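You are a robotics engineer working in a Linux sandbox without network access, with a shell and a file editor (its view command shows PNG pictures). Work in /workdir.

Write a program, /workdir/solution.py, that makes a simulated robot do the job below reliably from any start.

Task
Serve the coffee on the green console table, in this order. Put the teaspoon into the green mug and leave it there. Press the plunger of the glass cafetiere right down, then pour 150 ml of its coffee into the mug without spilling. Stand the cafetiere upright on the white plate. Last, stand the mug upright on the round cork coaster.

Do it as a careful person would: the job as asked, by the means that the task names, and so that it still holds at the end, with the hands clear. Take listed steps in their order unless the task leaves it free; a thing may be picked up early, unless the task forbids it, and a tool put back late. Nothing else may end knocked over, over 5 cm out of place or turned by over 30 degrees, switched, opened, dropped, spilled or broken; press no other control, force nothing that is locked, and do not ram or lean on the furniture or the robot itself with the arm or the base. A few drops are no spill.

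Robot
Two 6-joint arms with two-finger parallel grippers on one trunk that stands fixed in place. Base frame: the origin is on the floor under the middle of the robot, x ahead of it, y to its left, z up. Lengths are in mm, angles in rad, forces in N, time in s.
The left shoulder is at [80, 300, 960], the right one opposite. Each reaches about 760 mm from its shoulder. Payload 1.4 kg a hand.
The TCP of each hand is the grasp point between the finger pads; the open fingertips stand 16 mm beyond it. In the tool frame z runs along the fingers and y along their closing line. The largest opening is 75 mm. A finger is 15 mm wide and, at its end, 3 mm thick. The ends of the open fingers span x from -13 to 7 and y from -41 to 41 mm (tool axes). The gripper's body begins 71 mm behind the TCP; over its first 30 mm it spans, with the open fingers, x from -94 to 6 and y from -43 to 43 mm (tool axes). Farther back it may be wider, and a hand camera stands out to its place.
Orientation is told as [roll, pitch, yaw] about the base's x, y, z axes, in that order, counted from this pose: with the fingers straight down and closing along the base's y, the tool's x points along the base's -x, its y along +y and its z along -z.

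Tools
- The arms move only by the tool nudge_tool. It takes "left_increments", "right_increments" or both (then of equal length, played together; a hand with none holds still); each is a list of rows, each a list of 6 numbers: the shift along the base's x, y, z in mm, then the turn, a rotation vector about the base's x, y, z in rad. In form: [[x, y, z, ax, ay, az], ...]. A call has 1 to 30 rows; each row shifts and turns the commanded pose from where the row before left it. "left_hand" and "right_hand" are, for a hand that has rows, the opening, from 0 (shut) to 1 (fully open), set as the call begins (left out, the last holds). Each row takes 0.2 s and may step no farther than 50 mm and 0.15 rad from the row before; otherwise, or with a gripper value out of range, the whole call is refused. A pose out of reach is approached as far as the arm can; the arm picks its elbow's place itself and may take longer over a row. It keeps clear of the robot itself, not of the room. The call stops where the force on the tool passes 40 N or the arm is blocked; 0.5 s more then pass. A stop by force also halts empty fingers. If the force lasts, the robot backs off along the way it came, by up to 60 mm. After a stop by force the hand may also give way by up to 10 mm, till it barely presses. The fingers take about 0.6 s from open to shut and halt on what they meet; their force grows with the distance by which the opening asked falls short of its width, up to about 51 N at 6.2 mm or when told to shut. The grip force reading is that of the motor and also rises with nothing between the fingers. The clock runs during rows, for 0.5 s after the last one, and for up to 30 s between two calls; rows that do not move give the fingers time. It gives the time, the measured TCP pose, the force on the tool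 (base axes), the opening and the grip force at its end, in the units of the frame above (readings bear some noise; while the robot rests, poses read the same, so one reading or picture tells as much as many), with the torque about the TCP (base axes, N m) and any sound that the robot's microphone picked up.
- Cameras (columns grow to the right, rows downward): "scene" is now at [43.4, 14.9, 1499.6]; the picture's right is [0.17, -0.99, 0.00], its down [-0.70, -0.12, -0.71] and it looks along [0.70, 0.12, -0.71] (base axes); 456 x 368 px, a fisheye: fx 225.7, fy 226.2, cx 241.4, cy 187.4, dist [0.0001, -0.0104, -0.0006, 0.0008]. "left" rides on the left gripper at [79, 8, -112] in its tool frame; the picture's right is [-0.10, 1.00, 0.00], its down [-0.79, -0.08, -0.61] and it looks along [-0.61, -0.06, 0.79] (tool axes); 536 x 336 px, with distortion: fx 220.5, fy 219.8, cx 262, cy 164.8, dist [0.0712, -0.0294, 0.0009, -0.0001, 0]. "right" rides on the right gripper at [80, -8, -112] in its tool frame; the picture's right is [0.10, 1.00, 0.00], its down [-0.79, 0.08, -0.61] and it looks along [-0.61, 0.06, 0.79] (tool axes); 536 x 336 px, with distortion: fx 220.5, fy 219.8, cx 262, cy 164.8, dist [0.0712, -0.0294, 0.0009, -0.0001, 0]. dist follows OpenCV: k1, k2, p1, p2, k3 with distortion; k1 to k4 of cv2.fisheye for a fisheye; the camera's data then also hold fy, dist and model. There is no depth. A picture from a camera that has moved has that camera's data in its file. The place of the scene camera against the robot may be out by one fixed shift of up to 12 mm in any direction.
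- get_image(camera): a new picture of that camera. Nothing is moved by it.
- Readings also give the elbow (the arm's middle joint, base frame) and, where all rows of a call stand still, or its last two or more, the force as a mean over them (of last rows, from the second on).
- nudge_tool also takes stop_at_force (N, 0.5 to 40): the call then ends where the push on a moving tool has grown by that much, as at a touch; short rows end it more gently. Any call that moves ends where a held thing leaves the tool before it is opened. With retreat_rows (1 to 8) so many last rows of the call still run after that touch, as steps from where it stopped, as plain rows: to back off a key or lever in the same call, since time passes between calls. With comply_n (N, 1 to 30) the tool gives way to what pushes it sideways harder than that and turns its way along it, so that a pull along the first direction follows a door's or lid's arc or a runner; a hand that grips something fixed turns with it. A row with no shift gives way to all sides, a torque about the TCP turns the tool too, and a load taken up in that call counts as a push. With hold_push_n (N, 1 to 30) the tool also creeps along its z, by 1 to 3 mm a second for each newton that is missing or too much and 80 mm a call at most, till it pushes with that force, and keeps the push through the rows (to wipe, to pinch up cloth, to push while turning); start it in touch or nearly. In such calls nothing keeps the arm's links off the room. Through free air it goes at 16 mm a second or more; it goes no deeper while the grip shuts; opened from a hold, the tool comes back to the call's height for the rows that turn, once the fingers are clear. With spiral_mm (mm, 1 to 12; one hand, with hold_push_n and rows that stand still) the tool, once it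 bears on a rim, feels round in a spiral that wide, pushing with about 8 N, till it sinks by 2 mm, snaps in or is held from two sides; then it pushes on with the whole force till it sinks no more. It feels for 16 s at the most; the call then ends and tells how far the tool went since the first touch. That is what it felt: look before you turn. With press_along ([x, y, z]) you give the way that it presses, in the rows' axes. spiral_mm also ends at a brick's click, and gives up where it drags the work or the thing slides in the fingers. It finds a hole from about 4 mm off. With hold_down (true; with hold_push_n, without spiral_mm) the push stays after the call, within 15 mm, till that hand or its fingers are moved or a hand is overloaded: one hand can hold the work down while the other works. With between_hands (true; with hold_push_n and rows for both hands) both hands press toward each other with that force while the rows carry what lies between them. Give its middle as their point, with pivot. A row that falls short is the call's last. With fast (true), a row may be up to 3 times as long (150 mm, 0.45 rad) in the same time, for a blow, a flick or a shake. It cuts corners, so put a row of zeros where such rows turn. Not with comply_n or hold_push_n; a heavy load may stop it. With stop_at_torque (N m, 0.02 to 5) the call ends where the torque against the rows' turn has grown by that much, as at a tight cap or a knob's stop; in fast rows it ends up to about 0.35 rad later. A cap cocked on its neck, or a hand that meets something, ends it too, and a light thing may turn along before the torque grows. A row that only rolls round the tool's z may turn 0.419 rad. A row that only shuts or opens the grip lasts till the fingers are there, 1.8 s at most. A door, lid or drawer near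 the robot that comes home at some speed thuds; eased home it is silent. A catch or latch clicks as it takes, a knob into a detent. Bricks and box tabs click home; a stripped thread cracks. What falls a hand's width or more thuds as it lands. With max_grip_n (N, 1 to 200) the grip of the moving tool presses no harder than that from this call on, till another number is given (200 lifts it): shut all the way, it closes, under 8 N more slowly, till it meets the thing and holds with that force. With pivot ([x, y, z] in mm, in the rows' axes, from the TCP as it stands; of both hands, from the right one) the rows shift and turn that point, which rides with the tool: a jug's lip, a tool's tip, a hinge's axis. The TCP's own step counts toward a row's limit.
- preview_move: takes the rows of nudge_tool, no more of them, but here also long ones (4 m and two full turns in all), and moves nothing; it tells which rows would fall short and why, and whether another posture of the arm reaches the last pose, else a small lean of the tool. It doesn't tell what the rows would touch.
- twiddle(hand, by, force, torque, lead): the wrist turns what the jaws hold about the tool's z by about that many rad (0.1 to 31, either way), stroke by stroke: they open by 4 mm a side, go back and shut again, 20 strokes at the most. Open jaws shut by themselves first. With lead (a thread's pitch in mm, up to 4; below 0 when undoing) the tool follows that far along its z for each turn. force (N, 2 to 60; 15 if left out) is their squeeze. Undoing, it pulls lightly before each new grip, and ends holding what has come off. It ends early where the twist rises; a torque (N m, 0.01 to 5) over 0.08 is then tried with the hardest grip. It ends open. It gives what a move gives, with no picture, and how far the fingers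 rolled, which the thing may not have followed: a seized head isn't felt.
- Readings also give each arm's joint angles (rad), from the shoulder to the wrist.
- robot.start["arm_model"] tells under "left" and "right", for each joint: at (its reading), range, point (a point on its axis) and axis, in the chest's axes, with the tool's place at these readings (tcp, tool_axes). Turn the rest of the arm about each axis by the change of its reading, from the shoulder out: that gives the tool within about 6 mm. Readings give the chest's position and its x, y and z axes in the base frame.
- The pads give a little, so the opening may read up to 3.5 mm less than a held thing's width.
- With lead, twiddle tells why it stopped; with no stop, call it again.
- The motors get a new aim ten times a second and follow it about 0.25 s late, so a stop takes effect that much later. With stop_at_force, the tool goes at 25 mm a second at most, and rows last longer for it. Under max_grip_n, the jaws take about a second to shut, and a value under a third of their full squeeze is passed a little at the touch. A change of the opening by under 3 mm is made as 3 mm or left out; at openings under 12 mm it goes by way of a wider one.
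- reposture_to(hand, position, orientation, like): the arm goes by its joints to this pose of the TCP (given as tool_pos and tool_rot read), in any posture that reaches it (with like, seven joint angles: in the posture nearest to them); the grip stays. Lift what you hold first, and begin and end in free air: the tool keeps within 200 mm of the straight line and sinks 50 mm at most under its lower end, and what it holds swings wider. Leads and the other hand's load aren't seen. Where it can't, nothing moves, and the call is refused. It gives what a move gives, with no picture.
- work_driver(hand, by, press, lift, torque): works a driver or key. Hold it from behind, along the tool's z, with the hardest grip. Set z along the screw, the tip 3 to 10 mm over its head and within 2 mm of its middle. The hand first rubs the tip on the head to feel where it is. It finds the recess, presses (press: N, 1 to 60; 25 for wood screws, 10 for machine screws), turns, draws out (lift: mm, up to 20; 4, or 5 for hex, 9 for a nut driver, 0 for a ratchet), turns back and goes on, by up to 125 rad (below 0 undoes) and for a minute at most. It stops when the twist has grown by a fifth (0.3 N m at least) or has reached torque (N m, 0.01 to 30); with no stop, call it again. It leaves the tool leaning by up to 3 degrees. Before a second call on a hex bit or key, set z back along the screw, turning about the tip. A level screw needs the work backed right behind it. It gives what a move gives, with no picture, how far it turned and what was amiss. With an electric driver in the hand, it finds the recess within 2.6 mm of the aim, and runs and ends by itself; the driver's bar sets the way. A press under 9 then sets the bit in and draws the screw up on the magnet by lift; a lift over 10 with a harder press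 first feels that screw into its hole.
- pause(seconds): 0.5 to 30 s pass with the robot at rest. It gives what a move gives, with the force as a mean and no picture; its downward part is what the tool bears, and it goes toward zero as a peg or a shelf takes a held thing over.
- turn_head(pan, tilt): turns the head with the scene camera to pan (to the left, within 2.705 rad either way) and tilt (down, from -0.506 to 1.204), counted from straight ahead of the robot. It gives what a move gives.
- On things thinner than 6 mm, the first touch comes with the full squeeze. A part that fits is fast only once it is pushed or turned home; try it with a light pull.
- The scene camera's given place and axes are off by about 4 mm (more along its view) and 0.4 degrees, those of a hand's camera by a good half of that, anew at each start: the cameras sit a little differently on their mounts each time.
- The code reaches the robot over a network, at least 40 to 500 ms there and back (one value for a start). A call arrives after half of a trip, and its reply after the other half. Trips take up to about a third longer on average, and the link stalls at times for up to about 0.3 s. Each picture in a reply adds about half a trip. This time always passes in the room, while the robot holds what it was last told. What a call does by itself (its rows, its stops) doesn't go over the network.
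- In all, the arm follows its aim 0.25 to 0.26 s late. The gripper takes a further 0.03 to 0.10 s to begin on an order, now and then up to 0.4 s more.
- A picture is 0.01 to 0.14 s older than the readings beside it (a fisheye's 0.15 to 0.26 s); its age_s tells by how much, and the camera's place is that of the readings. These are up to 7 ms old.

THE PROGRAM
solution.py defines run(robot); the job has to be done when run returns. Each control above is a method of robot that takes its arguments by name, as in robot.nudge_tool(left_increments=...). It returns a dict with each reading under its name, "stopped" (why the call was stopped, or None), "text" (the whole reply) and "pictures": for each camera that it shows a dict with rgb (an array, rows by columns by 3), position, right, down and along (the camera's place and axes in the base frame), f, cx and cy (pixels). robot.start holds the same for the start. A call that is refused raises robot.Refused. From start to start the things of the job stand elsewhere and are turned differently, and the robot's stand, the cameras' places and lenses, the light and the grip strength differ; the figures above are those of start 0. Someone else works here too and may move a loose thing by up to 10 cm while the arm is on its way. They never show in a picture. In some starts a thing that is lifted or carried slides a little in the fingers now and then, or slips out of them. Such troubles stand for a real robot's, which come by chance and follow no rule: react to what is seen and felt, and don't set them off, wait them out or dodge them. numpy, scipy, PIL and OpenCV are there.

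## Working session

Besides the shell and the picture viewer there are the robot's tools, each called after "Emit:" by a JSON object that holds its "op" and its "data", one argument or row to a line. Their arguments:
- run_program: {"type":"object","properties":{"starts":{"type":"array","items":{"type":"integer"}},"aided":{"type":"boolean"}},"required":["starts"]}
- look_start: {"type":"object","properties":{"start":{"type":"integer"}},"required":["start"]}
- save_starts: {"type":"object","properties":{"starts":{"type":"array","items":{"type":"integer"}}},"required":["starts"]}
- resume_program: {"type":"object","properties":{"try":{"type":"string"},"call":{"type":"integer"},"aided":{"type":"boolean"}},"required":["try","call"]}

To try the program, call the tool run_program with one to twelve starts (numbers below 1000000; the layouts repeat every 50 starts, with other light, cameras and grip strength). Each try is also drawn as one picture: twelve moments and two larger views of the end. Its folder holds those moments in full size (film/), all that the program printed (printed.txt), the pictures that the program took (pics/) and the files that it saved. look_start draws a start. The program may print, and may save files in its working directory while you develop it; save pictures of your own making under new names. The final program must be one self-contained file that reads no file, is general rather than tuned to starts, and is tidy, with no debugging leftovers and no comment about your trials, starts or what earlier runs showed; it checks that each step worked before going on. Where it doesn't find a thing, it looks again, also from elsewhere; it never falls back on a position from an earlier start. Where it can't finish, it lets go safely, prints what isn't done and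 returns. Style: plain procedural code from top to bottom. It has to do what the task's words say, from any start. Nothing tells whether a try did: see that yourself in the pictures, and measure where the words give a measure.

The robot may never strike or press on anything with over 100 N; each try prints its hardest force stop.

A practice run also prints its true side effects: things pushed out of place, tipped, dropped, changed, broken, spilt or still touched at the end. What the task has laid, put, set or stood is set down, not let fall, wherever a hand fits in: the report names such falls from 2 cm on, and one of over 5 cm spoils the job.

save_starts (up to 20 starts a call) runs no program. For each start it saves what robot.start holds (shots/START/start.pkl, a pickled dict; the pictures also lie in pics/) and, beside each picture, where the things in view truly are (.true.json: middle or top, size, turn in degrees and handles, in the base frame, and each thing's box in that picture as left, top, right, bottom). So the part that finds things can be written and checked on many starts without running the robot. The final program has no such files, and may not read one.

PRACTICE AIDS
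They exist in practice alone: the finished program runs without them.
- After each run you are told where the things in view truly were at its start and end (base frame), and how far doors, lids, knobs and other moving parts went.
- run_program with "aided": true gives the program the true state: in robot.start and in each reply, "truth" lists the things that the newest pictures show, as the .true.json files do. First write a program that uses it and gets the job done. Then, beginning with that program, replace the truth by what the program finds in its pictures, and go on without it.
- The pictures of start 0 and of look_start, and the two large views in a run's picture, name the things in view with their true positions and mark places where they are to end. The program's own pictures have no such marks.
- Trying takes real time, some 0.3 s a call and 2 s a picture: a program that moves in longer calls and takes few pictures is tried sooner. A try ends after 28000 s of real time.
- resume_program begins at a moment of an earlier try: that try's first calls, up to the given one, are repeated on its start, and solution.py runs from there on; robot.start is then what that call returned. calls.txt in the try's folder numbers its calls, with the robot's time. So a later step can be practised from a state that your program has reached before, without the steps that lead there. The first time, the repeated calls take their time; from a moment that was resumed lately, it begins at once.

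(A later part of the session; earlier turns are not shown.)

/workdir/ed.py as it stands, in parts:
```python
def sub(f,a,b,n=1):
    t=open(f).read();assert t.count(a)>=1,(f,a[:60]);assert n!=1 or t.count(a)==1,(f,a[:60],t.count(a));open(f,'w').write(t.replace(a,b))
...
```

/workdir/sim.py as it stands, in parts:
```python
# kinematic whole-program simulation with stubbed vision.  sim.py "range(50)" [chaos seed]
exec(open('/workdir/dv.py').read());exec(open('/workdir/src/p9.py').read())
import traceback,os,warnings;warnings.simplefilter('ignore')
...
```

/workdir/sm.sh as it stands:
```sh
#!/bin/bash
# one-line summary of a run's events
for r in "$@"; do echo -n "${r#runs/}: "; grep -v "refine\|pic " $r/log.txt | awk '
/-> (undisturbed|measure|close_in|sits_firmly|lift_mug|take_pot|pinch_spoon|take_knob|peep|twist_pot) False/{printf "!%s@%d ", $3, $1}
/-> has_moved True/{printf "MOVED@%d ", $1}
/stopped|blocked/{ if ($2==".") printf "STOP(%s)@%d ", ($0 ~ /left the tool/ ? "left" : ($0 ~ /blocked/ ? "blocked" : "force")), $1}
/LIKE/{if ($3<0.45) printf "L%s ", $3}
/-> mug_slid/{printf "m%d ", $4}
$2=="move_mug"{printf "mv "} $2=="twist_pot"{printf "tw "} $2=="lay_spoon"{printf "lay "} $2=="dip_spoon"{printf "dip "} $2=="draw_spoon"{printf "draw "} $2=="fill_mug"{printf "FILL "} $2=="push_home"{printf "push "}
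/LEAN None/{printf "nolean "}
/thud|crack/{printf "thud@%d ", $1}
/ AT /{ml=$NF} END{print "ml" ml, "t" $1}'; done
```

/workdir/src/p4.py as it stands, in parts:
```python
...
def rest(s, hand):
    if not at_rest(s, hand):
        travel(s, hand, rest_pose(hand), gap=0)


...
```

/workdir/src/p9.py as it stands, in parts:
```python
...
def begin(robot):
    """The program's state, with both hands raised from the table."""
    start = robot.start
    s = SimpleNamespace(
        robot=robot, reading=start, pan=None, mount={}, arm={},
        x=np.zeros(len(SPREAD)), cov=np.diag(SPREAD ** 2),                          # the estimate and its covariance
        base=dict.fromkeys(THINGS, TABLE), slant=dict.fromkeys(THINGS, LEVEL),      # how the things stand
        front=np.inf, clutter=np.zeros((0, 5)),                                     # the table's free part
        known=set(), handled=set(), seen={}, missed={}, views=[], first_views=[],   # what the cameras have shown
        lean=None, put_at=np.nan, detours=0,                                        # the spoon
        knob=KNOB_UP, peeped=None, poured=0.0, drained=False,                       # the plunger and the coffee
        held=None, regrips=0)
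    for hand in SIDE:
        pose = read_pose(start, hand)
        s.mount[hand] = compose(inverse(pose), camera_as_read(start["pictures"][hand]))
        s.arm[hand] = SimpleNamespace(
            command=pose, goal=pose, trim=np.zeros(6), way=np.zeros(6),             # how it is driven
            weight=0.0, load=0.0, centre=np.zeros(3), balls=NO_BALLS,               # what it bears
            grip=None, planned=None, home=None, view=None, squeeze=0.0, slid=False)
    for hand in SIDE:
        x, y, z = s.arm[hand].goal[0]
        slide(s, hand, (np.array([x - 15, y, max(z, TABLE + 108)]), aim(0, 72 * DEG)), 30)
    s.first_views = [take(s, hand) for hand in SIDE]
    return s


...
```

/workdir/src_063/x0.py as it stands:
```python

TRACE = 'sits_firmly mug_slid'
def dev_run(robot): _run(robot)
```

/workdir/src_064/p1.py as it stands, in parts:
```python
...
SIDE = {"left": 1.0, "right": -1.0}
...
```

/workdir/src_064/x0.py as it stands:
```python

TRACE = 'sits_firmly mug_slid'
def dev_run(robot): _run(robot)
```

Emit:
{"op": "run_program", "data": {
  "starts": [202,252,302,210,211,230,241,243,244,233]
}}

```text
start 202: the program ran to its end; ended at 548 s after 308 calls; force stops 0; side effects: none; picture: runs/065_start202/film.png
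truly, at the start (base frame, mm): teaspoon middle [491.0, -104.0, 919.0], turned 48.0 degrees; green mug middle [565.0, 100.0, 962.0], turned -109.0 degrees; cafetiere plunger middle [629.0, -110.0, 1115.0], slid to 0.2 (shut 0.0, open 118.0); cafetiere middle [640.0, -85.0, 996.0], turned 67.0 degrees; side plate middle [534.0, -325.0, 922.0], turned -169.0 degrees; coaster middle [633.0, 302.0, 915.0], turned 63.0 degrees; middle console drawer middle [597.0, -190.0, 808.0], slid to 0.0 (shut 0.0, open 270.0); left console drawer middle [597.0, 126.0, 808.0], slid to 0.0 (shut 0.0, open 270.0); right console drawer middle [597.0, -507.0, 808.0], slid to 0.0 (shut 0.0, open 270.0); cafetiere lid middle [629.0, -110.0, 1094.0], turned 67.0 degrees
truly, at the end (base frame, mm): teaspoon middle [628.0, 303.0, 982.0], turned -36.0 degrees; green mug middle [652.0, 298.0, 968.0], turned 4.0 degrees; cafetiere plunger middle [547.0, -377.0, 1004.0], slid to 118.0 (shut 0.0, open 118.0); cafetiere middle [565.0, -399.0, 1002.0], turned -52.0 degrees; side plate middle [550.0, -379.0, 922.0], turned -168.0 degrees; coaster middle [633.0, 302.0, 915.0], turned 63.0 degrees; cafetiere lid middle [547.0, -377.0, 1100.0], turned -53.0 degrees; right console drawer middle [597.0, -507.0, 808.0], slid to 0.0 (shut 0.0, open 270.0)
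truly, parts that move: cafetiere plunger slides from 0 (shut) to 118 (open) mm: 0.2 at the start, 0.2 to 118 on the way, 118 at the end; middle console drawer slides from 0 (shut) to 270 (open) mm: 0 at the start, 0 to 0 on the way, 0 at the end; left console drawer slides from 0 (shut) to 270 (open) mm: 0 at the start, 0 to 0 on the way, 0 at the end; right console drawer slides from 0 (shut) to 270 (open) mm: 0 at the start, 0 to 0 on the way, 0 at the end; blender dial turns from 0 (shut) to 90 (open) degrees: 0 at the start, 0 to 0 on the way, 0 at the end; blender rotor turns from 0 (shut) to 360 (open) degrees: -0 at the start, -0 to -0 on the way, -0 at the end

start 252: the program ran to its end; ended at 581 s after 348 calls; force stops 0; side effects: none; picture: runs/065_start252/film.png
truly, at the start (base frame, mm): teaspoon middle [491.0, -104.0, 919.0], turned 48.0 degrees; green mug middle [565.0, 100.0, 962.0], turned -109.0 degrees; cafetiere plunger middle [629.0, -110.0, 1115.0], slid to 0.2 (shut 0.0, open 118.0); cafetiere middle [640.0, -85.0, 996.0], turned 67.0 degrees; side plate middle [534.0, -325.0, 922.0], turned -169.0 degrees; coaster middle [633.0, 302.0, 915.0], turned 63.0 degrees; middle console drawer middle [597.0, -190.0, 808.0], slid to 0.0 (shut 0.0, open 270.0); left console drawer middle [597.0, 126.0, 808.0], slid to 0.0 (shut 0.0, open 270.0); right console drawer middle [597.0, -507.0, 808.0], slid to 0.0 (shut 0.0, open 270.0); cafetiere lid middle [629.0, -110.0, 1094.0], turned 67.0 degrees
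truly, at the end (base frame, mm): teaspoon middle [629.0, 304.0, 984.0], turned -53.0 degrees; green mug middle [657.0, 291.0, 968.0], turned -12.0 degrees; cafetiere plunger middle [530.0, -323.0, 1004.0], slid to 118.0 (shut 0.0, open 118.0); cafetiere middle [552.0, -340.0, 1002.0], turned -39.0 degrees; side plate middle [534.0, -325.0, 922.0], turned -169.0 degrees; coaster middle [633.0, 302.0, 915.0], turned 63.0 degrees; cafetiere lid middle [530.0, -323.0, 1100.0], turned -41.0 degrees; right console drawer middle [597.0, -507.0, 808.0], slid to 0.0 (shut 0.0, open 270.0)
truly, parts that move: cafetiere plunger slides from 0 (shut) to 118 (open) mm: 0.2 at the start, 0.2 to 118 on the way, 118 at the end; middle console drawer slides from 0 (shut) to 270 (open) mm: 0 at the start, 0 to 0 on the way, 0 at the end; left console drawer slides from 0 (shut) to 270 (open) mm: 0 at the start, 0 to 0 on the way, 0 at the end; right console drawer slides from 0 (shut) to 270 (open) mm: 0 at the start, 0 to 0 on the way, 0 at the end; blender dial turns from 0 (shut) to 90 (open) degrees: 0 at the start, 0 to 0 on the way, 0 at the end; blender rotor turns from 0 (shut) to 360 (open) degrees: -0 at the start, -0 to -0 on the way, -0 at the end

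start 302: the program ran to its end; ended at 627 s after 331 calls; force stops 0; side effects: none; picture: runs/065_start302/film.png
truly, at the start (base frame, mm): teaspoon middle [491.0, -104.0, 919.0], turned 48.0 degrees; green mug middle [565.0, 100.0, 962.0], turned -109.0 degrees; cafetiere plunger middle [629.0, -110.0, 1115.0], slid to 0.2 (shut 0.0, open 118.0); cafetiere middle [640.0, -85.0, 996.0], turned 67.0 degrees; side plate middle [534.0, -325.0, 922.0], turned -169.0 degrees; coaster middle [633.0, 302.0, 915.0], turned 63.0 degrees; middle console drawer middle [597.0, -190.0, 808.0], slid to 0.0 (shut 0.0, open 270.0); left console drawer middle [597.0, 126.0, 808.0], slid to 0.0 (shut 0.0, open 270.0); right console drawer middle [597.0, -507.0, 808.0], slid to 0.0 (shut 0.0, open 270.0); cafetiere lid middle [629.0, -110.0, 1094.0], turned 67.0 degrees
truly, at the end (base frame, mm): teaspoon middle [626.0, 309.0, 981.0], turned -68.0 degrees; green mug middle [648.0, 297.0, 968.0], turned -13.0 degrees; cafetiere plunger middle [529.0, -325.0, 1004.0], slid to 118.0 (shut 0.0, open 118.0); cafetiere middle [550.0, -344.0, 1002.0], turned -41.0 degrees; side plate middle [534.0, -325.0, 922.0], turned -169.0 degrees; coaster middle [633.0, 302.0, 915.0], turned 63.0 degrees; cafetiere lid middle [529.0, -325.0, 1100.0], turned -42.0 degrees; right console drawer middle [597.0, -507.0, 808.0], slid to 0.0 (shut 0.0, open 270.0)
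truly, parts that move: cafetiere plunger slides from 0 (shut) to 118 (open) mm: 0.2 at the start, 0.2 to 118 on the way, 118 at the end; middle console drawer slides from 0 (shut) to 270 (open) mm: 0 at the start, 0 to 0 on the way, 0 at the end; left console drawer slides from 0 (shut) to 270 (open) mm: 0 at the start, 0 to 0 on the way, 0 at the end; right console drawer slides from 0 (shut) to 270 (open) mm: 0 at the start, 0 to 0 on the way, 0 at the end; blender dial turns from 0 (shut) to 90 (open) degrees: 0 at the start, 0 to 0 on the way, 0 at the end; blender rotor turns from 0 (shut) to 360 (open) degrees: -0 at the start, -0 to -0 on the way, -0 at the end

start 210: the program ran to its end; ended at 582 s after 293 calls; force stops 0; side effects: none; picture: runs/065_start210/film.png
truly, at the start (base frame, mm): teaspoon middle [395.0, 107.0, 919.0], turned -180.0 degrees; green mug middle [545.0, 106.0, 962.0], turned 63.0 degrees; cafetiere plunger middle [434.0, -54.0, 1115.0], slid to 0.2 (shut 0.0, open 118.0); cafetiere middle [406.0, -57.0, 996.0], turned -173.0 degrees; side plate middle [415.0, -339.0, 922.0], turned -90.0 degrees; coaster middle [426.0, 343.0, 915.0], turned -6.0 degrees; left console drawer middle [497.0, 176.0, 808.0], slid to 0.0 (shut 0.0, open 270.0); right console drawer middle [497.0, -457.0, 808.0], slid to 0.0 (shut 0.0, open 270.0); blender dial middle [591.0, -568.0, 986.0], turned to 0.0 degrees (shut 0.0, open 90.0); cafetiere lid middle [434.0, -54.0, 1094.0], turned -173.0 degrees; grey cookbook middle [680.0, -440.0, 1054.0], turned -180.0 degrees; black cookbook middle [682.0, -400.0, 1058.0], turned -180.0 degrees
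truly, at the end (base frame, mm): teaspoon middle [442.0, 340.0, 983.0], turned 177.0 degrees; green mug middle [444.0, 355.0, 968.0], turned 44.0 degrees; cafetiere plunger middle [416.0, -339.0, 1004.0], slid to 118.0 (shut 0.0, open 118.0); cafetiere middle [436.0, -358.0, 1002.0], turned -43.0 degrees; side plate middle [415.0, -339.0, 922.0], turned -90.0 degrees; coaster middle [426.0, 343.0, 915.0], turned -6.0 degrees; cafetiere lid middle [416.0, -339.0, 1100.0], turned -43.0 degrees; blender dial middle [591.0, -568.0, 986.0], turned to 0.0 degrees (shut 0.0, open 90.0); right console drawer middle [497.0, -457.0, 808.0], slid to 0.0 (shut 0.0, open 270.0); grey cookbook middle [680.0, -440.0, 1054.0], turned -180.0 degrees; black cookbook middle [682.0, -400.0, 1058.0], turned -180.0 degrees; red cookbook middle [684.0, -360.0, 1051.0], turned -180.0 degrees; white cookbook middle [687.0, -326.0, 1041.0], turned -180.0 degrees; cream cookbook middle [688.0, -299.0, 1039.0], turned -180.0 degrees; blender jug middle [660.0, -574.0, 1195.0], turned -168.0 degrees; blender rotor middle [688.0, -568.0, 1099.0], turned to -0.0 degrees (shut 0.0, open 360.0)
truly, parts that move: cafetiere plunger slides from 0 (shut) to 118 (open) mm: 0.2 at the start, 0.2 to 118 on the way, 118 at the end; left console drawer slides from 0 (shut) to 270 (open) mm: 0 at the start, 0 to 0 on the way, 0 at the end; right console drawer slides from 0 (shut) to 270 (open) mm: 0 at the start, 0 to 0 on the way, 0 at the end; blender dial turns from 0 (shut) to 90 (open) degrees: 0 at the start, 0 to 0 on the way, 0 at the end; middle console drawer slides from 0 (shut) to 270 (open) mm: 0 at the start, 0 to 0 on the way, 0 at the end; blender rotor turns from 0 (shut) to 360 (open)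 degrees: -0 at the start, -0 to -0 on the way, -0 at the end

start 211: the program ran to its end; ended at 360 s after 247 calls; force stops 0; side effects: none; picture: runs/065_start211/film.png
truly, at the start (base frame, mm): teaspoon middle [434.0, 69.0, 919.0], turned -62.0 degrees; green mug middle [609.0, 84.0, 962.0], turned -16.0 degrees; cafetiere plunger middle [601.0, -83.0, 1115.0], slid to 0.2 (shut 0.0, open 118.0); cafetiere middle [583.0, -104.0, 996.0], turned -131.0 degrees; side plate middle [492.0, -344.0, 922.0], turned 12.0 degrees; coaster middle [450.0, 291.0, 915.0], turned -9.0 degrees; middle console drawer middle [547.0, -190.0, 808.0], slid to 0.0 (shut 0.0, open 270.0); left console drawer middle [547.0, 126.0, 808.0], slid to 0.0 (shut 0.0, open 270.0); right console drawer middle [547.0, -507.0, 808.0], slid to 0.0 (shut 0.0, open 270.0); cafetiere lid middle [601.0, -83.0, 1094.0], turned -131.0 degrees; colander middle [590.0, 145.0, 604.0], turned -145.0 degrees; mixing bowl middle [590.0, 145.0, 578.0], turned -180.0 degrees
truly, at the end (base frame, mm): teaspoon middle [469.0, 292.0, 983.0], turned -154.0 degrees; green mug middle [477.0, 294.0, 968.0], turned 15.0 degrees; cafetiere plunger middle [490.0, -346.0, 1004.0], slid to 118.0 (shut 0.0, open 118.0); cafetiere middle [508.0, -368.0, 1002.0], turned -50.0 degrees; side plate middle [492.0, -344.0, 922.0], turned 12.0 degrees; coaster middle [450.0, 291.0, 915.0], turned -9.0 degrees; cafetiere lid middle [490.0, -346.0, 1100.0], turned -50.0 degrees; right console drawer middle [547.0, -507.0, 808.0], slid to 0.0 (shut 0.0, open 270.0); blender dial middle [641.0, -618.0, 986.0], turned to 0.0 degrees (shut 0.0, open 90.0); black cookbook middle [732.0, -450.0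, 1058.0], turned -180.0 degrees; red cookbook middle [734.0, -410.0, 1051.0], turned -180.0 degrees; grey cookbook middle [730.0, -490.0, 1054.0], turned -180.0 degrees; middle console drawer middle [547.0, -190.0, 808.0], slid to 0.0 (shut 0.0, open 270.0); white cookbook middle [737.0, -376.0, 1041.0], turned -180.0 degrees
truly, parts that move: cafetiere plunger slides from 0 (shut) to 118 (open) mm: 0.2 at the start, 0.2 to 118 on the way, 118 at the end; middle console drawer slides from 0 (shut) to 270 (open) mm: 0 at the start, 0 to 0 on the way, 0 at the end; left console drawer slides from 0 (shut) to 270 (open) mm: 0 at the start, 0 to 0 on the way, 0 at the end; right console drawer slides from 0 (shut) to 270 (open) mm: 0 at the start, 0 to 0 on the way, 0 at the end; blender dial turns from 0 (shut) to 90 (open) degrees: 0 at the start, 0 to 0 on the way, 0 at the end; blender rotor turns from 0 (shut) to 360 (open) degrees: -0 at the start, -0 to -0 on the way, -0 at the end

start 230: the program ran to its end; ended at 412 s after 251 calls; force stops 0; side effects: none; picture: runs/065_start230/film.png
truly, at the start (base frame, mm): teaspoon middle [474.0, 138.0, 919.0], turned 114.0 degrees; green mug middle [629.0, 141.0, 962.0], turned 97.0 degrees; cafetiere plunger middle [477.0, -67.0, 1115.0], slid to 0.2 (shut 0.0, open 118.0); cafetiere middle [504.0, -61.0, 996.0], turned 12.0 degrees; side plate middle [543.0, -263.0, 922.0], turned 74.0 degrees; coaster middle [484.0, 311.0, 915.0], turned -179.0 degrees; left console drawer middle [597.0, 226.0, 808.0], slid to 0.0 (shut 0.0, open 270.0); right console drawer middle [597.0, -407.0, 808.0], slid to 0.0 (shut 0.0, open 270.0); fork middle [648.0, 227.0, 798.0], turned -180.0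 degrees; cafetiere lid middle [477.0, -67.0, 1094.0], turned 12.0 degrees; middle console drawer middle [597.0, -90.0, 808.0], slid to 0.0 (shut 0.0, open 270.0); colander middle [640.0, 245.0, 604.0], turned -145.0 degrees
truly, at the end (base frame, mm): teaspoon middle [492.0, 307.0, 982.0], turned -159.0 degrees; green mug middle [482.0, 329.0, 968.0], turned 91.0 degrees; cafetiere plunger middle [543.0, -263.0, 1004.0], slid to 118.0 (shut 0.0, open 118.0); cafetiere middle [565.0, -280.0, 1002.0], turned -38.0 degrees; side plate middle [543.0, -263.0, 922.0], turned 74.0 degrees; coaster middle [484.0, 311.0, 915.0], turned -179.0 degrees; cafetiere lid middle [543.0, -263.0, 1100.0], turned -39.0 degrees; right console drawer middle [597.0, -407.0, 808.0], slid to 0.0 (shut 0.0, open 270.0); blender dial middle [691.0, -518.0, 986.0], turned to 0.0 degrees (shut 0.0, open 90.0)
truly, parts that move: cafetiere plunger slides from 0 (shut) to 118 (open) mm: 0.2 at the start, 0.2 to 118 on the way, 118 at the end; left console drawer slides from 0 (shut) to 270 (open) mm: 0 at the start, 0 to 0 on the way, 0 at the end; right console drawer slides from 0 (shut) to 270 (open) mm: 0 at the start, 0 to 0 on the way, 0 at the end; middle console drawer slides from 0 (shut) to 270 (open) mm: 0 at the start, 0 to 0 on the way, 0 at the end; blender dial turns from 0 (shut) to 90 (open) degrees: 0 at the start, 0 to 0 on the way, 0 at the end; blender rotor turns from 0 (shut) to 360 (open) degrees: -0 at the start, -0 to -0 on the way, -0 at the end

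start 241: the program ran to its end; ended at 506 s after 314 calls; force stops 0; side effects: none; picture: runs/065_start241/film.png
truly, at the start (base frame, mm): teaspoon middle [460.0, 43.0, 919.0], turned -10.0 degrees; green mug middle [633.0, 134.0, 962.0], turned 83.0 degrees; cafetiere plunger middle [612.0, -86.0, 1115.0], slid to 0.2 (shut 0.0, open 118.0); cafetiere middle [609.0, -58.0, 996.0], turned 97.0 degrees; side plate middle [490.0, -283.0, 922.0], turned 6.0 degrees; coaster middle [494.0, 322.0, 915.0], turned 145.0 degrees; left console drawer middle [547.0, 176.0, 808.0], slid to 0.0 (shut 0.0, open 270.0); right console drawer middle [547.0, -457.0, 808.0], slid to 0.0 (shut 0.0, open 270.0); middle console drawer middle [547.0, -140.0, 808.0], slid to 0.0 (shut 0.0, open 270.0); colander middle [590.0, 195.0, 604.0], turned -145.0 degrees; cafetiere lid middle [612.0, -86.0, 1094.0], turned 97.0 degrees; mixing bowl middle [590.0, 195.0, 578.0], turned -180.0 degrees; blender dial middle [641.0, -568.0, 986.0], turned to 0.0 degrees (shut 0.0, open 90.0)
truly, at the end (base frame, mm): teaspoon middle [500.0, 325.0, 982.0], turned -174.0 degrees; green mug middle [484.0, 340.0, 968.0], turned 116.0 degrees; cafetiere plunger middle [489.0, -289.0, 1004.0], slid to 117.9 (shut 0.0, open 118.0); cafetiere middle [512.0, -304.0, 1002.0], turned -33.0 degrees; side plate middle [490.0, -283.0, 922.0], turned 6.0 degrees; coaster middle [494.0, 322.0, 915.0], turned 145.0 degrees; cafetiere lid middle [489.0, -289.0, 1100.0], turned -32.0 degrees; right console drawer middle [547.0, -457.0, 808.0], slid to 0.0 (shut 0.0, open 270.0); blender dial middle [641.0, -568.0, 986.0], turned to 0.0 degrees (shut 0.0, open 90.0); grey cookbook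 middle [730.0, -440.0, 1054.0], turned -180.0 degrees; black cookbook middle [732.0, -400.0, 1058.0], turned -180.0 degrees; red cookbook middle [734.0, -360.0, 1051.0], turned -180.0 degrees; left console drawer middle [547.0, 176.0, 808.0], slid to 0.0 (shut 0.0, open 270.0); white cookbook middle [737.0, -326.0, 1041.0], turned -180.0 degrees
truly, parts that move: cafetiere plunger slides from 0 (shut) to 118 (open) mm: 0.2 at the start, 0.2 to 118 on the way, 117.9 at the end; left console drawer slides from 0 (shut) to 270 (open) mm: 0 at the start, 0 to 0 on the way, 0 at the end; right console drawer slides from 0 (shut) to 270 (open) mm: 0 at the start, 0 to 0 on the way, 0 at the end; middle console drawer slides from 0 (shut) to 270 (open) mm: 0 at the start, 0 to 0 on the way, 0 at the end; blender dial turns from 0 (shut) to 90 (open) degrees: 0 at the start, 0 to 0 on the way, 0 at the end; blender rotor turns from 0 (shut) to 360 (open) degrees: -0 at the start, -0 to -0 on the way, -0 at the end

start 243: the program ran to its end; ended at 524 s after 276 calls; force stops 0; side effects: none; picture: runs/065_start243/film.png
truly, at the start (base frame, mm): teaspoon middle [599.0, 56.0, 919.0], turned 13.0 degrees; green mug middle [539.0, 183.0, 962.0], turned 81.0 degrees; cafetiere plunger middle [531.0, -96.0, 1115.0], slid to 0.2 (shut 0.0, open 118.0); cafetiere middle [512.0, -116.0, 996.0], turned -134.0 degrees; side plate middle [528.0, -365.0, 922.0], turned -92.0 degrees; coaster middle [706.0, 266.0, 915.0], turned 167.0 degrees; middle console drawer middle [597.0, -190.0, 808.0], slid to 0.0 (shut 0.0, open 270.0); left console drawer middle [597.0, 126.0, 808.0], slid to 0.0 (shut 0.0, open 270.0); right console drawer middle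 [597.0, -507.0, 808.0], slid to 0.0 (shut 0.0, open 270.0); cafetiere lid middle [531.0, -96.0, 1094.0], turned -134.0 degrees
truly, at the end (base frame, mm): teaspoon middle [727.0, 266.0, 986.0], turned -164.0 degrees; green mug middle [711.0, 285.0, 968.0], turned 86.0 degrees; cafetiere plunger middle [530.0, -371.0, 1004.0], slid to 118.0 (shut 0.0, open 118.0); cafetiere middle [550.0, -389.0, 1002.0], turned -42.0 degrees; side plate middle [528.0, -365.0, 922.0], turned -92.0 degrees; coaster middle [706.0, 266.0, 915.0], turned 167.0 degrees; cafetiere lid middle [530.0, -371.0, 1100.0], turned -42.0 degrees; right console drawer middle [597.0, -507.0, 808.0], slid to 0.0 (shut 0.0, open 270.0); blender dial middle [691.0, -618.0, 986.0], turned to 0.0 degrees (shut 0.0, open 90.0)
truly, parts that move: cafetiere plunger slides from 0 (shut) to 118 (open) mm: 0.2 at the start, 0.2 to 118 on the way, 118 at the end; middle console drawer slides from 0 (shut) to 270 (open) mm: 0 at the start, 0 to 0 on the way, 0 at the end; left console drawer slides from 0 (shut) to 270 (open) mm: 0 at the start, 0 to 0 on the way, 0 at the end; right console drawer slides from 0 (shut) to 270 (open) mm: 0 at the start, 0 to 0 on the way, 0 at the end; blender dial turns from 0 (shut) to 90 (open) degrees: 0 at the start, 0 to 0 on the way, 0 at the end; blender rotor turns from 0 (shut) to 360 (open) degrees: -0 at the start, -0 to -0 on the way, -0 at the end

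start 244: the program ran to its end; ended at 438 s after 271 calls; force stops 0; side effects: none; picture: runs/065_start244/film.png
truly, at the start (base frame, mm): teaspoon middle [542.0, 177.0, 919.0], turned 17.0 degrees; green mug middle [685.0, 141.0, 962.0], turned -87.0 degrees; cafetiere plunger middle [570.0, 0.0, 1115.0], slid to 0.2 (shut 0.0, open 118.0); cafetiere middle [570.0, -28.0, 996.0], turned -90.0 degrees; side plate middle [531.0, -302.0, 922.0], turned -75.0 degrees; coaster middle [533.0, 299.0, 915.0], turned 56.0 degrees; left console drawer middle [597.0, 226.0, 808.0], slid to 0.0 (shut 0.0, open 270.0); right console drawer middle [597.0, -407.0, 808.0], slid to 0.0 (shut 0.0, open 270.0); fork middle [648.0, 227.0, 798.0], turned -180.0 degrees; middle console drawer middle [597.0, -90.0, 808.0], slid to 0.0 (shut 0.0, open 270.0); colander middle [640.0, 245.0, 604.0], turned -145.0 degrees; cafetiere lid middle [570.0, 0.0, 1094.0], turned -90.0 degrees
truly, at the end (base frame, mm): teaspoon middle [522.0, 311.0, 985.0], turned -42.0 degrees; green mug middle [549.0, 288.0, 968.0], turned -25.0 degrees; cafetiere plunger middle [532.0, -306.0, 1004.0], slid to 118.0 (shut 0.0, open 118.0); cafetiere middle [555.0, -322.0, 1002.0], turned -35.0 degrees; side plate middle [531.0, -302.0, 922.0], turned -75.0 degrees; coaster middle [533.0, 299.0, 915.0], turned 56.0 degrees; cafetiere lid middle [532.0, -306.0, 1100.0], turned -35.0 degrees; right console drawer middle [597.0, -407.0, 808.0], slid to 0.0 (shut 0.0, open 270.0); blender dial middle [691.0, -518.0, 986.0], turned to 0.0 degrees (shut 0.0, open 90.0); left console drawer middle [597.0, 226.0, 808.0], slid to 0.0 (shut 0.0, open 270.0)
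truly, parts that move: cafetiere plunger slides from 0 (shut) to 118 (open) mm: 0.2 at the start, 0.2 to 118 on the way, 118 at the end; left console drawer slides from 0 (shut) to 270 (open) mm: 0 at the start, 0 to 0 on the way, 0 at the end; right console drawer slides from 0 (shut) to 270 (open) mm: 0 at the start, 0 to 0 on the way, 0 at the end; middle console drawer slides from 0 (shut) to 270 (open) mm: 0 at the start, 0 to 0 on the way, 0 at the end; blender dial turns from 0 (shut) to 90 (open) degrees: 0 at the start, 0 to 0 on the way, 0 at the end; blender rotor turns from 0 (shut) to 360 (open) degrees: -0 at the start, -0 to -0 on the way, -0 at the end

start 233: the program ran to its end; ended at 347 s after 245 calls; force stops 0; side effects: none; picture: runs/065_start233/film.png
truly, at the start (base frame, mm): teaspoon middle [422.0, 90.0, 919.0], turned -79.0 degrees; green mug middle [549.0, 45.0, 962.0], turned -143.0 degrees; cafetiere plunger middle [565.0, -134.0, 1115.0], slid to 0.2 (shut 0.0, open 118.0); cafetiere middle [548.0, -156.0, 996.0], turned -127.0 degrees; side plate middle [501.0, -371.0, 922.0], turned -169.0 degrees; coaster middle [490.0, 329.0, 915.0], turned -120.0 degrees; middle console drawer middle [547.0, -190.0, 808.0], slid to 0.0 (shut 0.0, open 270.0); left console drawer middle [547.0, 126.0, 808.0], slid to 0.0 (shut 0.0, open 270.0); right console drawer middle [547.0, -507.0, 808.0], slid to 0.0 (shut 0.0, open 270.0); cafetiere lid middle [565.0, -134.0, 1094.0], turned -127.0 degrees; colander middle [590.0, 145.0, 604.0], turned -145.0 degrees; mixing bowl middle [590.0, 145.0, 578.0], turned -180.0 degrees
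truly, at the end (base frame, mm): teaspoon middle [503.0, 327.0, 982.0], turned -180.0 degrees; green mug middle [476.0, 324.0, 968.0], turned -173.0 degrees; cafetiere plunger middle [501.0, -380.0, 1004.0], slid to 118.0 (shut 0.0, open 118.0); cafetiere middle [522.0, -398.0, 1002.0], turned -40.0 degrees; side plate middle [501.0, -371.0, 922.0], turned -169.0 degrees; coaster middle [490.0, 329.0, 915.0], turned -120.0 degrees; cafetiere lid middle [501.0, -380.0, 1100.0], turned -40.0 degrees; right console drawer middle [547.0, -507.0, 808.0], slid to 0.0 (shut 0.0, open 270.0); blender dial middle [641.0, -618.0, 986.0], turned to 0.0 degrees (shut 0.0, open 90.0); black cookbook middle [732.0, -450.0, 1058.0], turned -180.0 degrees; red cookbook middle [734.0, -410.0, 1051.0], turned -180.0 degrees; middle console drawer middle [547.0, -190.0, 808.0], slid to 0.0 (shut 0.0, open 270.0); grey cookbook middle [730.0, -490.0, 1054.0], turned -180.0 degrees; white cookbook middle [737.0, -376.0, 1041.0], turned -180.0 degrees; cream cookbook middle [738.0, -349.0, 1039.0], turned -180.0 degrees
truly, parts that move: cafetiere plunger slides from 0 (shut) to 118 (open) mm: 0.2 at the start, 0.2 to 118 on the way, 118 at the end; middle console drawer slides from 0 (shut) to 270 (open) mm: 0 at the start, 0 to 0 on the way, 0 at the end; left console drawer slides from 0 (shut) to 270 (open) mm: 0 at the start, 0 to 0 on the way, 0 at the end; right console drawer slides from 0 (shut) to 270 (open) mm: 0 at the start, 0 to 0 on the way, 0 at the end; blender dial turns from 0 (shut) to 90 (open) degrees: 0 at the start, 0 to 0 on the way, 0 at the end; blender rotor turns from 0 (shut) to 360 (open) degrees: -0 at the start, -0 to -0 on the way, -0 at the end
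```

```bash
cd /workdir; ./sm.sh runs/065* | cut -c1-420; cat runs/065*/printed.txt | grep -i "not done"; grep -E "AT |stopped|STOP" runs/065_start202/log.txt | cut -c1-190
```

```text
065_start202: !undisturbed@46 !close_in@46 !pinch_spoon@46 lay dip push STOP(blocked)@172 mv m1 mv m-2 tw tw FILL m-1 m-1 ml143 t546.7
065_start210: !measure@42 !close_in@42 !pinch_spoon@42 draw mv m-2 lay dip push mv m-3 tw L0.37 FILL m-4 m-4 ml149 t580.5
065_start211: !undisturbed@48 !close_in@48 !pinch_spoon@48 dip push STOP(blocked)@138 mv m0 FILL m0 m0 ml154 t359.7
065_start230: dip push mv m-1 tw FILL m-2 m-2 ml154 t410.2
065_start233: lay dip push STOP(blocked)@134 mv m1 FILL m-5 m-2 ml147 t346.2
065_start241: !undisturbed@49 !close_in@49 !pinch_spoon@49 STOP(left)@86 lay dip push STOP(blocked)@207 mv m16 tw tw L0.44 FILL m-4 m-4 ml151 t506.1
065_start243: draw lay dip push mv m0 tw FILL m0 m0 ml150 t521.9
065_start244: !undisturbed@71 !close_in@71 !pinch_spoon@71 lay dip push STOP(blocked)@194 mv m0 nolean FILL m-3 m-3 ml152 t437.3
065_start252: lay dip STOP(left)@96 nolean nolean dip push STOP(blocked)@189 mv m0 tw tw tw L0.06 !sits_firmly@382 FILL L0.41 m1 m4 ml151 t580.5
065_start302: lay dip push STOP(blocked)@152 mv m9 mv m0 tw tw tw FILL L0.35 !sits_firmly@502 m-4 m-4 ml149 t625.6
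  12.8 AT coaster [648.  296.9   4. ] mug [ 583.5  112.1 -110.3] plate [ 541.1 -329.    -0.1] pot [ 638.  -115.3   65.7] spoon [534.  -72.9  47.4] knob 327.0 lean None ml 0
  52.5 AT coaster [648.6 296.7   4. ] mug [ 583.8  112.1 -110.8] plate [ 557.3 -382.9   -4.1] pot [ 638.3 -115.6   65.6] spoon [534.9 -72.9  47.2] knob 327.0 lean None ml 0
  97.0 AT coaster [649.2 297.    4. ] mug [ 584.5  112.7 -111.3] plate [ 558.3 -382.8   -4.1] pot [ 639.3 -115.6   66.1] spoon [474.3 169.8  91. ] knob 327.0 lean None ml 0
 149.7 AT coaster [647.6 298.7   4. ] mug [ 581.4  114.7 -109.3] plate [ 557.8 -381.1   -4.2] pot [ 637.6 -113.6   66. ] knob 327.0 lean 109 ml 0
 172.1     . r 5 <[ 638. -114. 1123.] h18 p2 r-0> err [ 1.4 -0.2  1. ] [ 0.3 -0.5 -0.2] lag 0 F [0.5, 0.5, -0.5] gap 24.4 58.9 w-7.0 stopped in row 5 (right hand): the arm was blocked; the c
 184.1 AT coaster [647.6 299.2   4. ] mug [ 581.9  114.9 -109.9] plate [ 558.1 -380.6   -4.2] pot [ 637.4 -113.2   66.1] knob 209.0 lean 109 ml 0
 232.6 AT coaster [649.4 301.2   0. ] mug [524.1 138.  -19.8] plate [ 557.7 -379.6   -4.3] pot [ 636.  -112.8   66.5] knob 209.0 lean 109 ml 0
 287.9 AT coaster [647.1 301.8   0. ] mug [524.7 109.1   5.4] plate [ 557.4 -379.2   -4.4] pot [ 636.  -112.1   66.5] knob 209.0 lean 109 ml 0
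 327.0 AT coaster [647.3 302.5   0.1] mug [525.2 109.8   5.1] plate [ 557.8 -378.9   -4.5] pot [ 637.  -122.6   -7.7] knob 209.0 lean 109 ml 0
 363.0 AT coaster [647.1 303.    0.1] mug [525.1 110.4   5.2] plate [ 558.4 -378.5   -4.5] pot [ 639.9 -131.2  -87. ] knob 209.0 lean 109 ml 0
 503.6 AT coaster [645.1 302.5   0.1] mug [524.7 110.    5.1] plate [ 558.3 -378.7   -2. ] pot [ 556.8 -375.1  -49. ] knob 209.0 lean 143 ml 143
 503.6 AT coaster [645.4 302.6   0.1] mug [525.1 109.8   5.4] plate [ 558.9 -379.    -2.1] pot [ 557.1 -375.4  -48.7] knob 209.0 lean 143 ml 143
 546.7 AT coaster [644.9 302.4   0.1] mug [646.6 296.9   5.4] plate [ 559.8 -379.5   -2.2] pot [ 558.5 -375.8  -48.8] knob 209.0 lean 143 ml 143
 546.7 AT coaster [644.9 302.4   0.1] mug [646.6 296.9   5.4] plate [ 559.8 -379.5   -2.2] pot [ 558.5 -375.8  -48.8] knob 209.0 lean 143 ml 143
```

View /workdir/runs/065_start202/film.png

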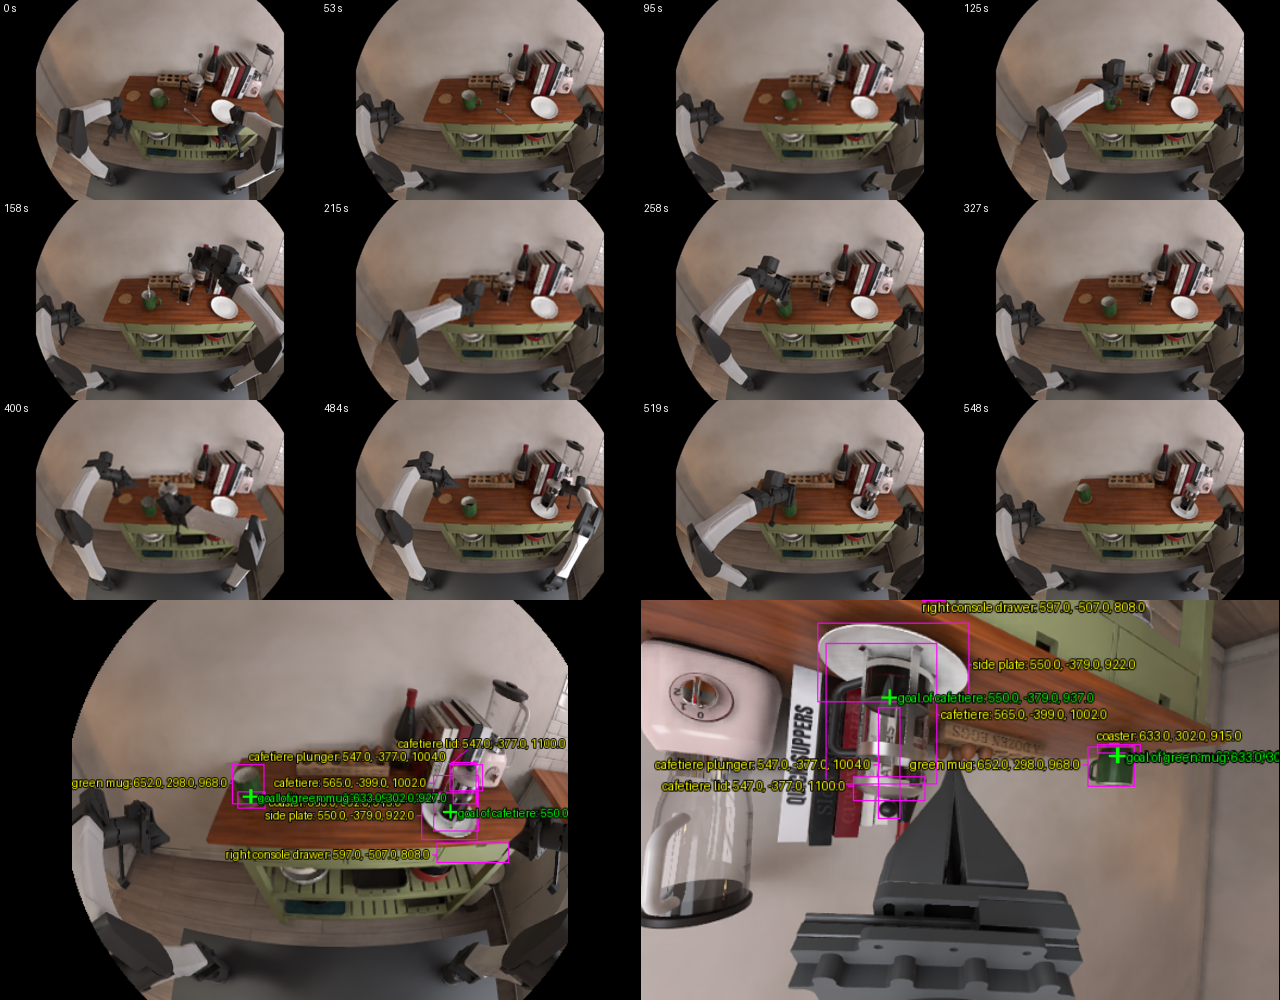

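```bash
cd /workdir; cat > e.py <<'E'
from ed import *
sub('src/p9.py','''            break
    for hand in SIDE:
        rest(s, hand)''','''            break
    else:
        print(f"Done, with about {s.poured:.0f} ml of coffee in the mug.")
    for hand in SIDE:
        rest(s, hand)''')
E
PYTHONPATH=/workdir python e.py; ./build.sh src/x0.py
```

```text
2100 solution.py
```

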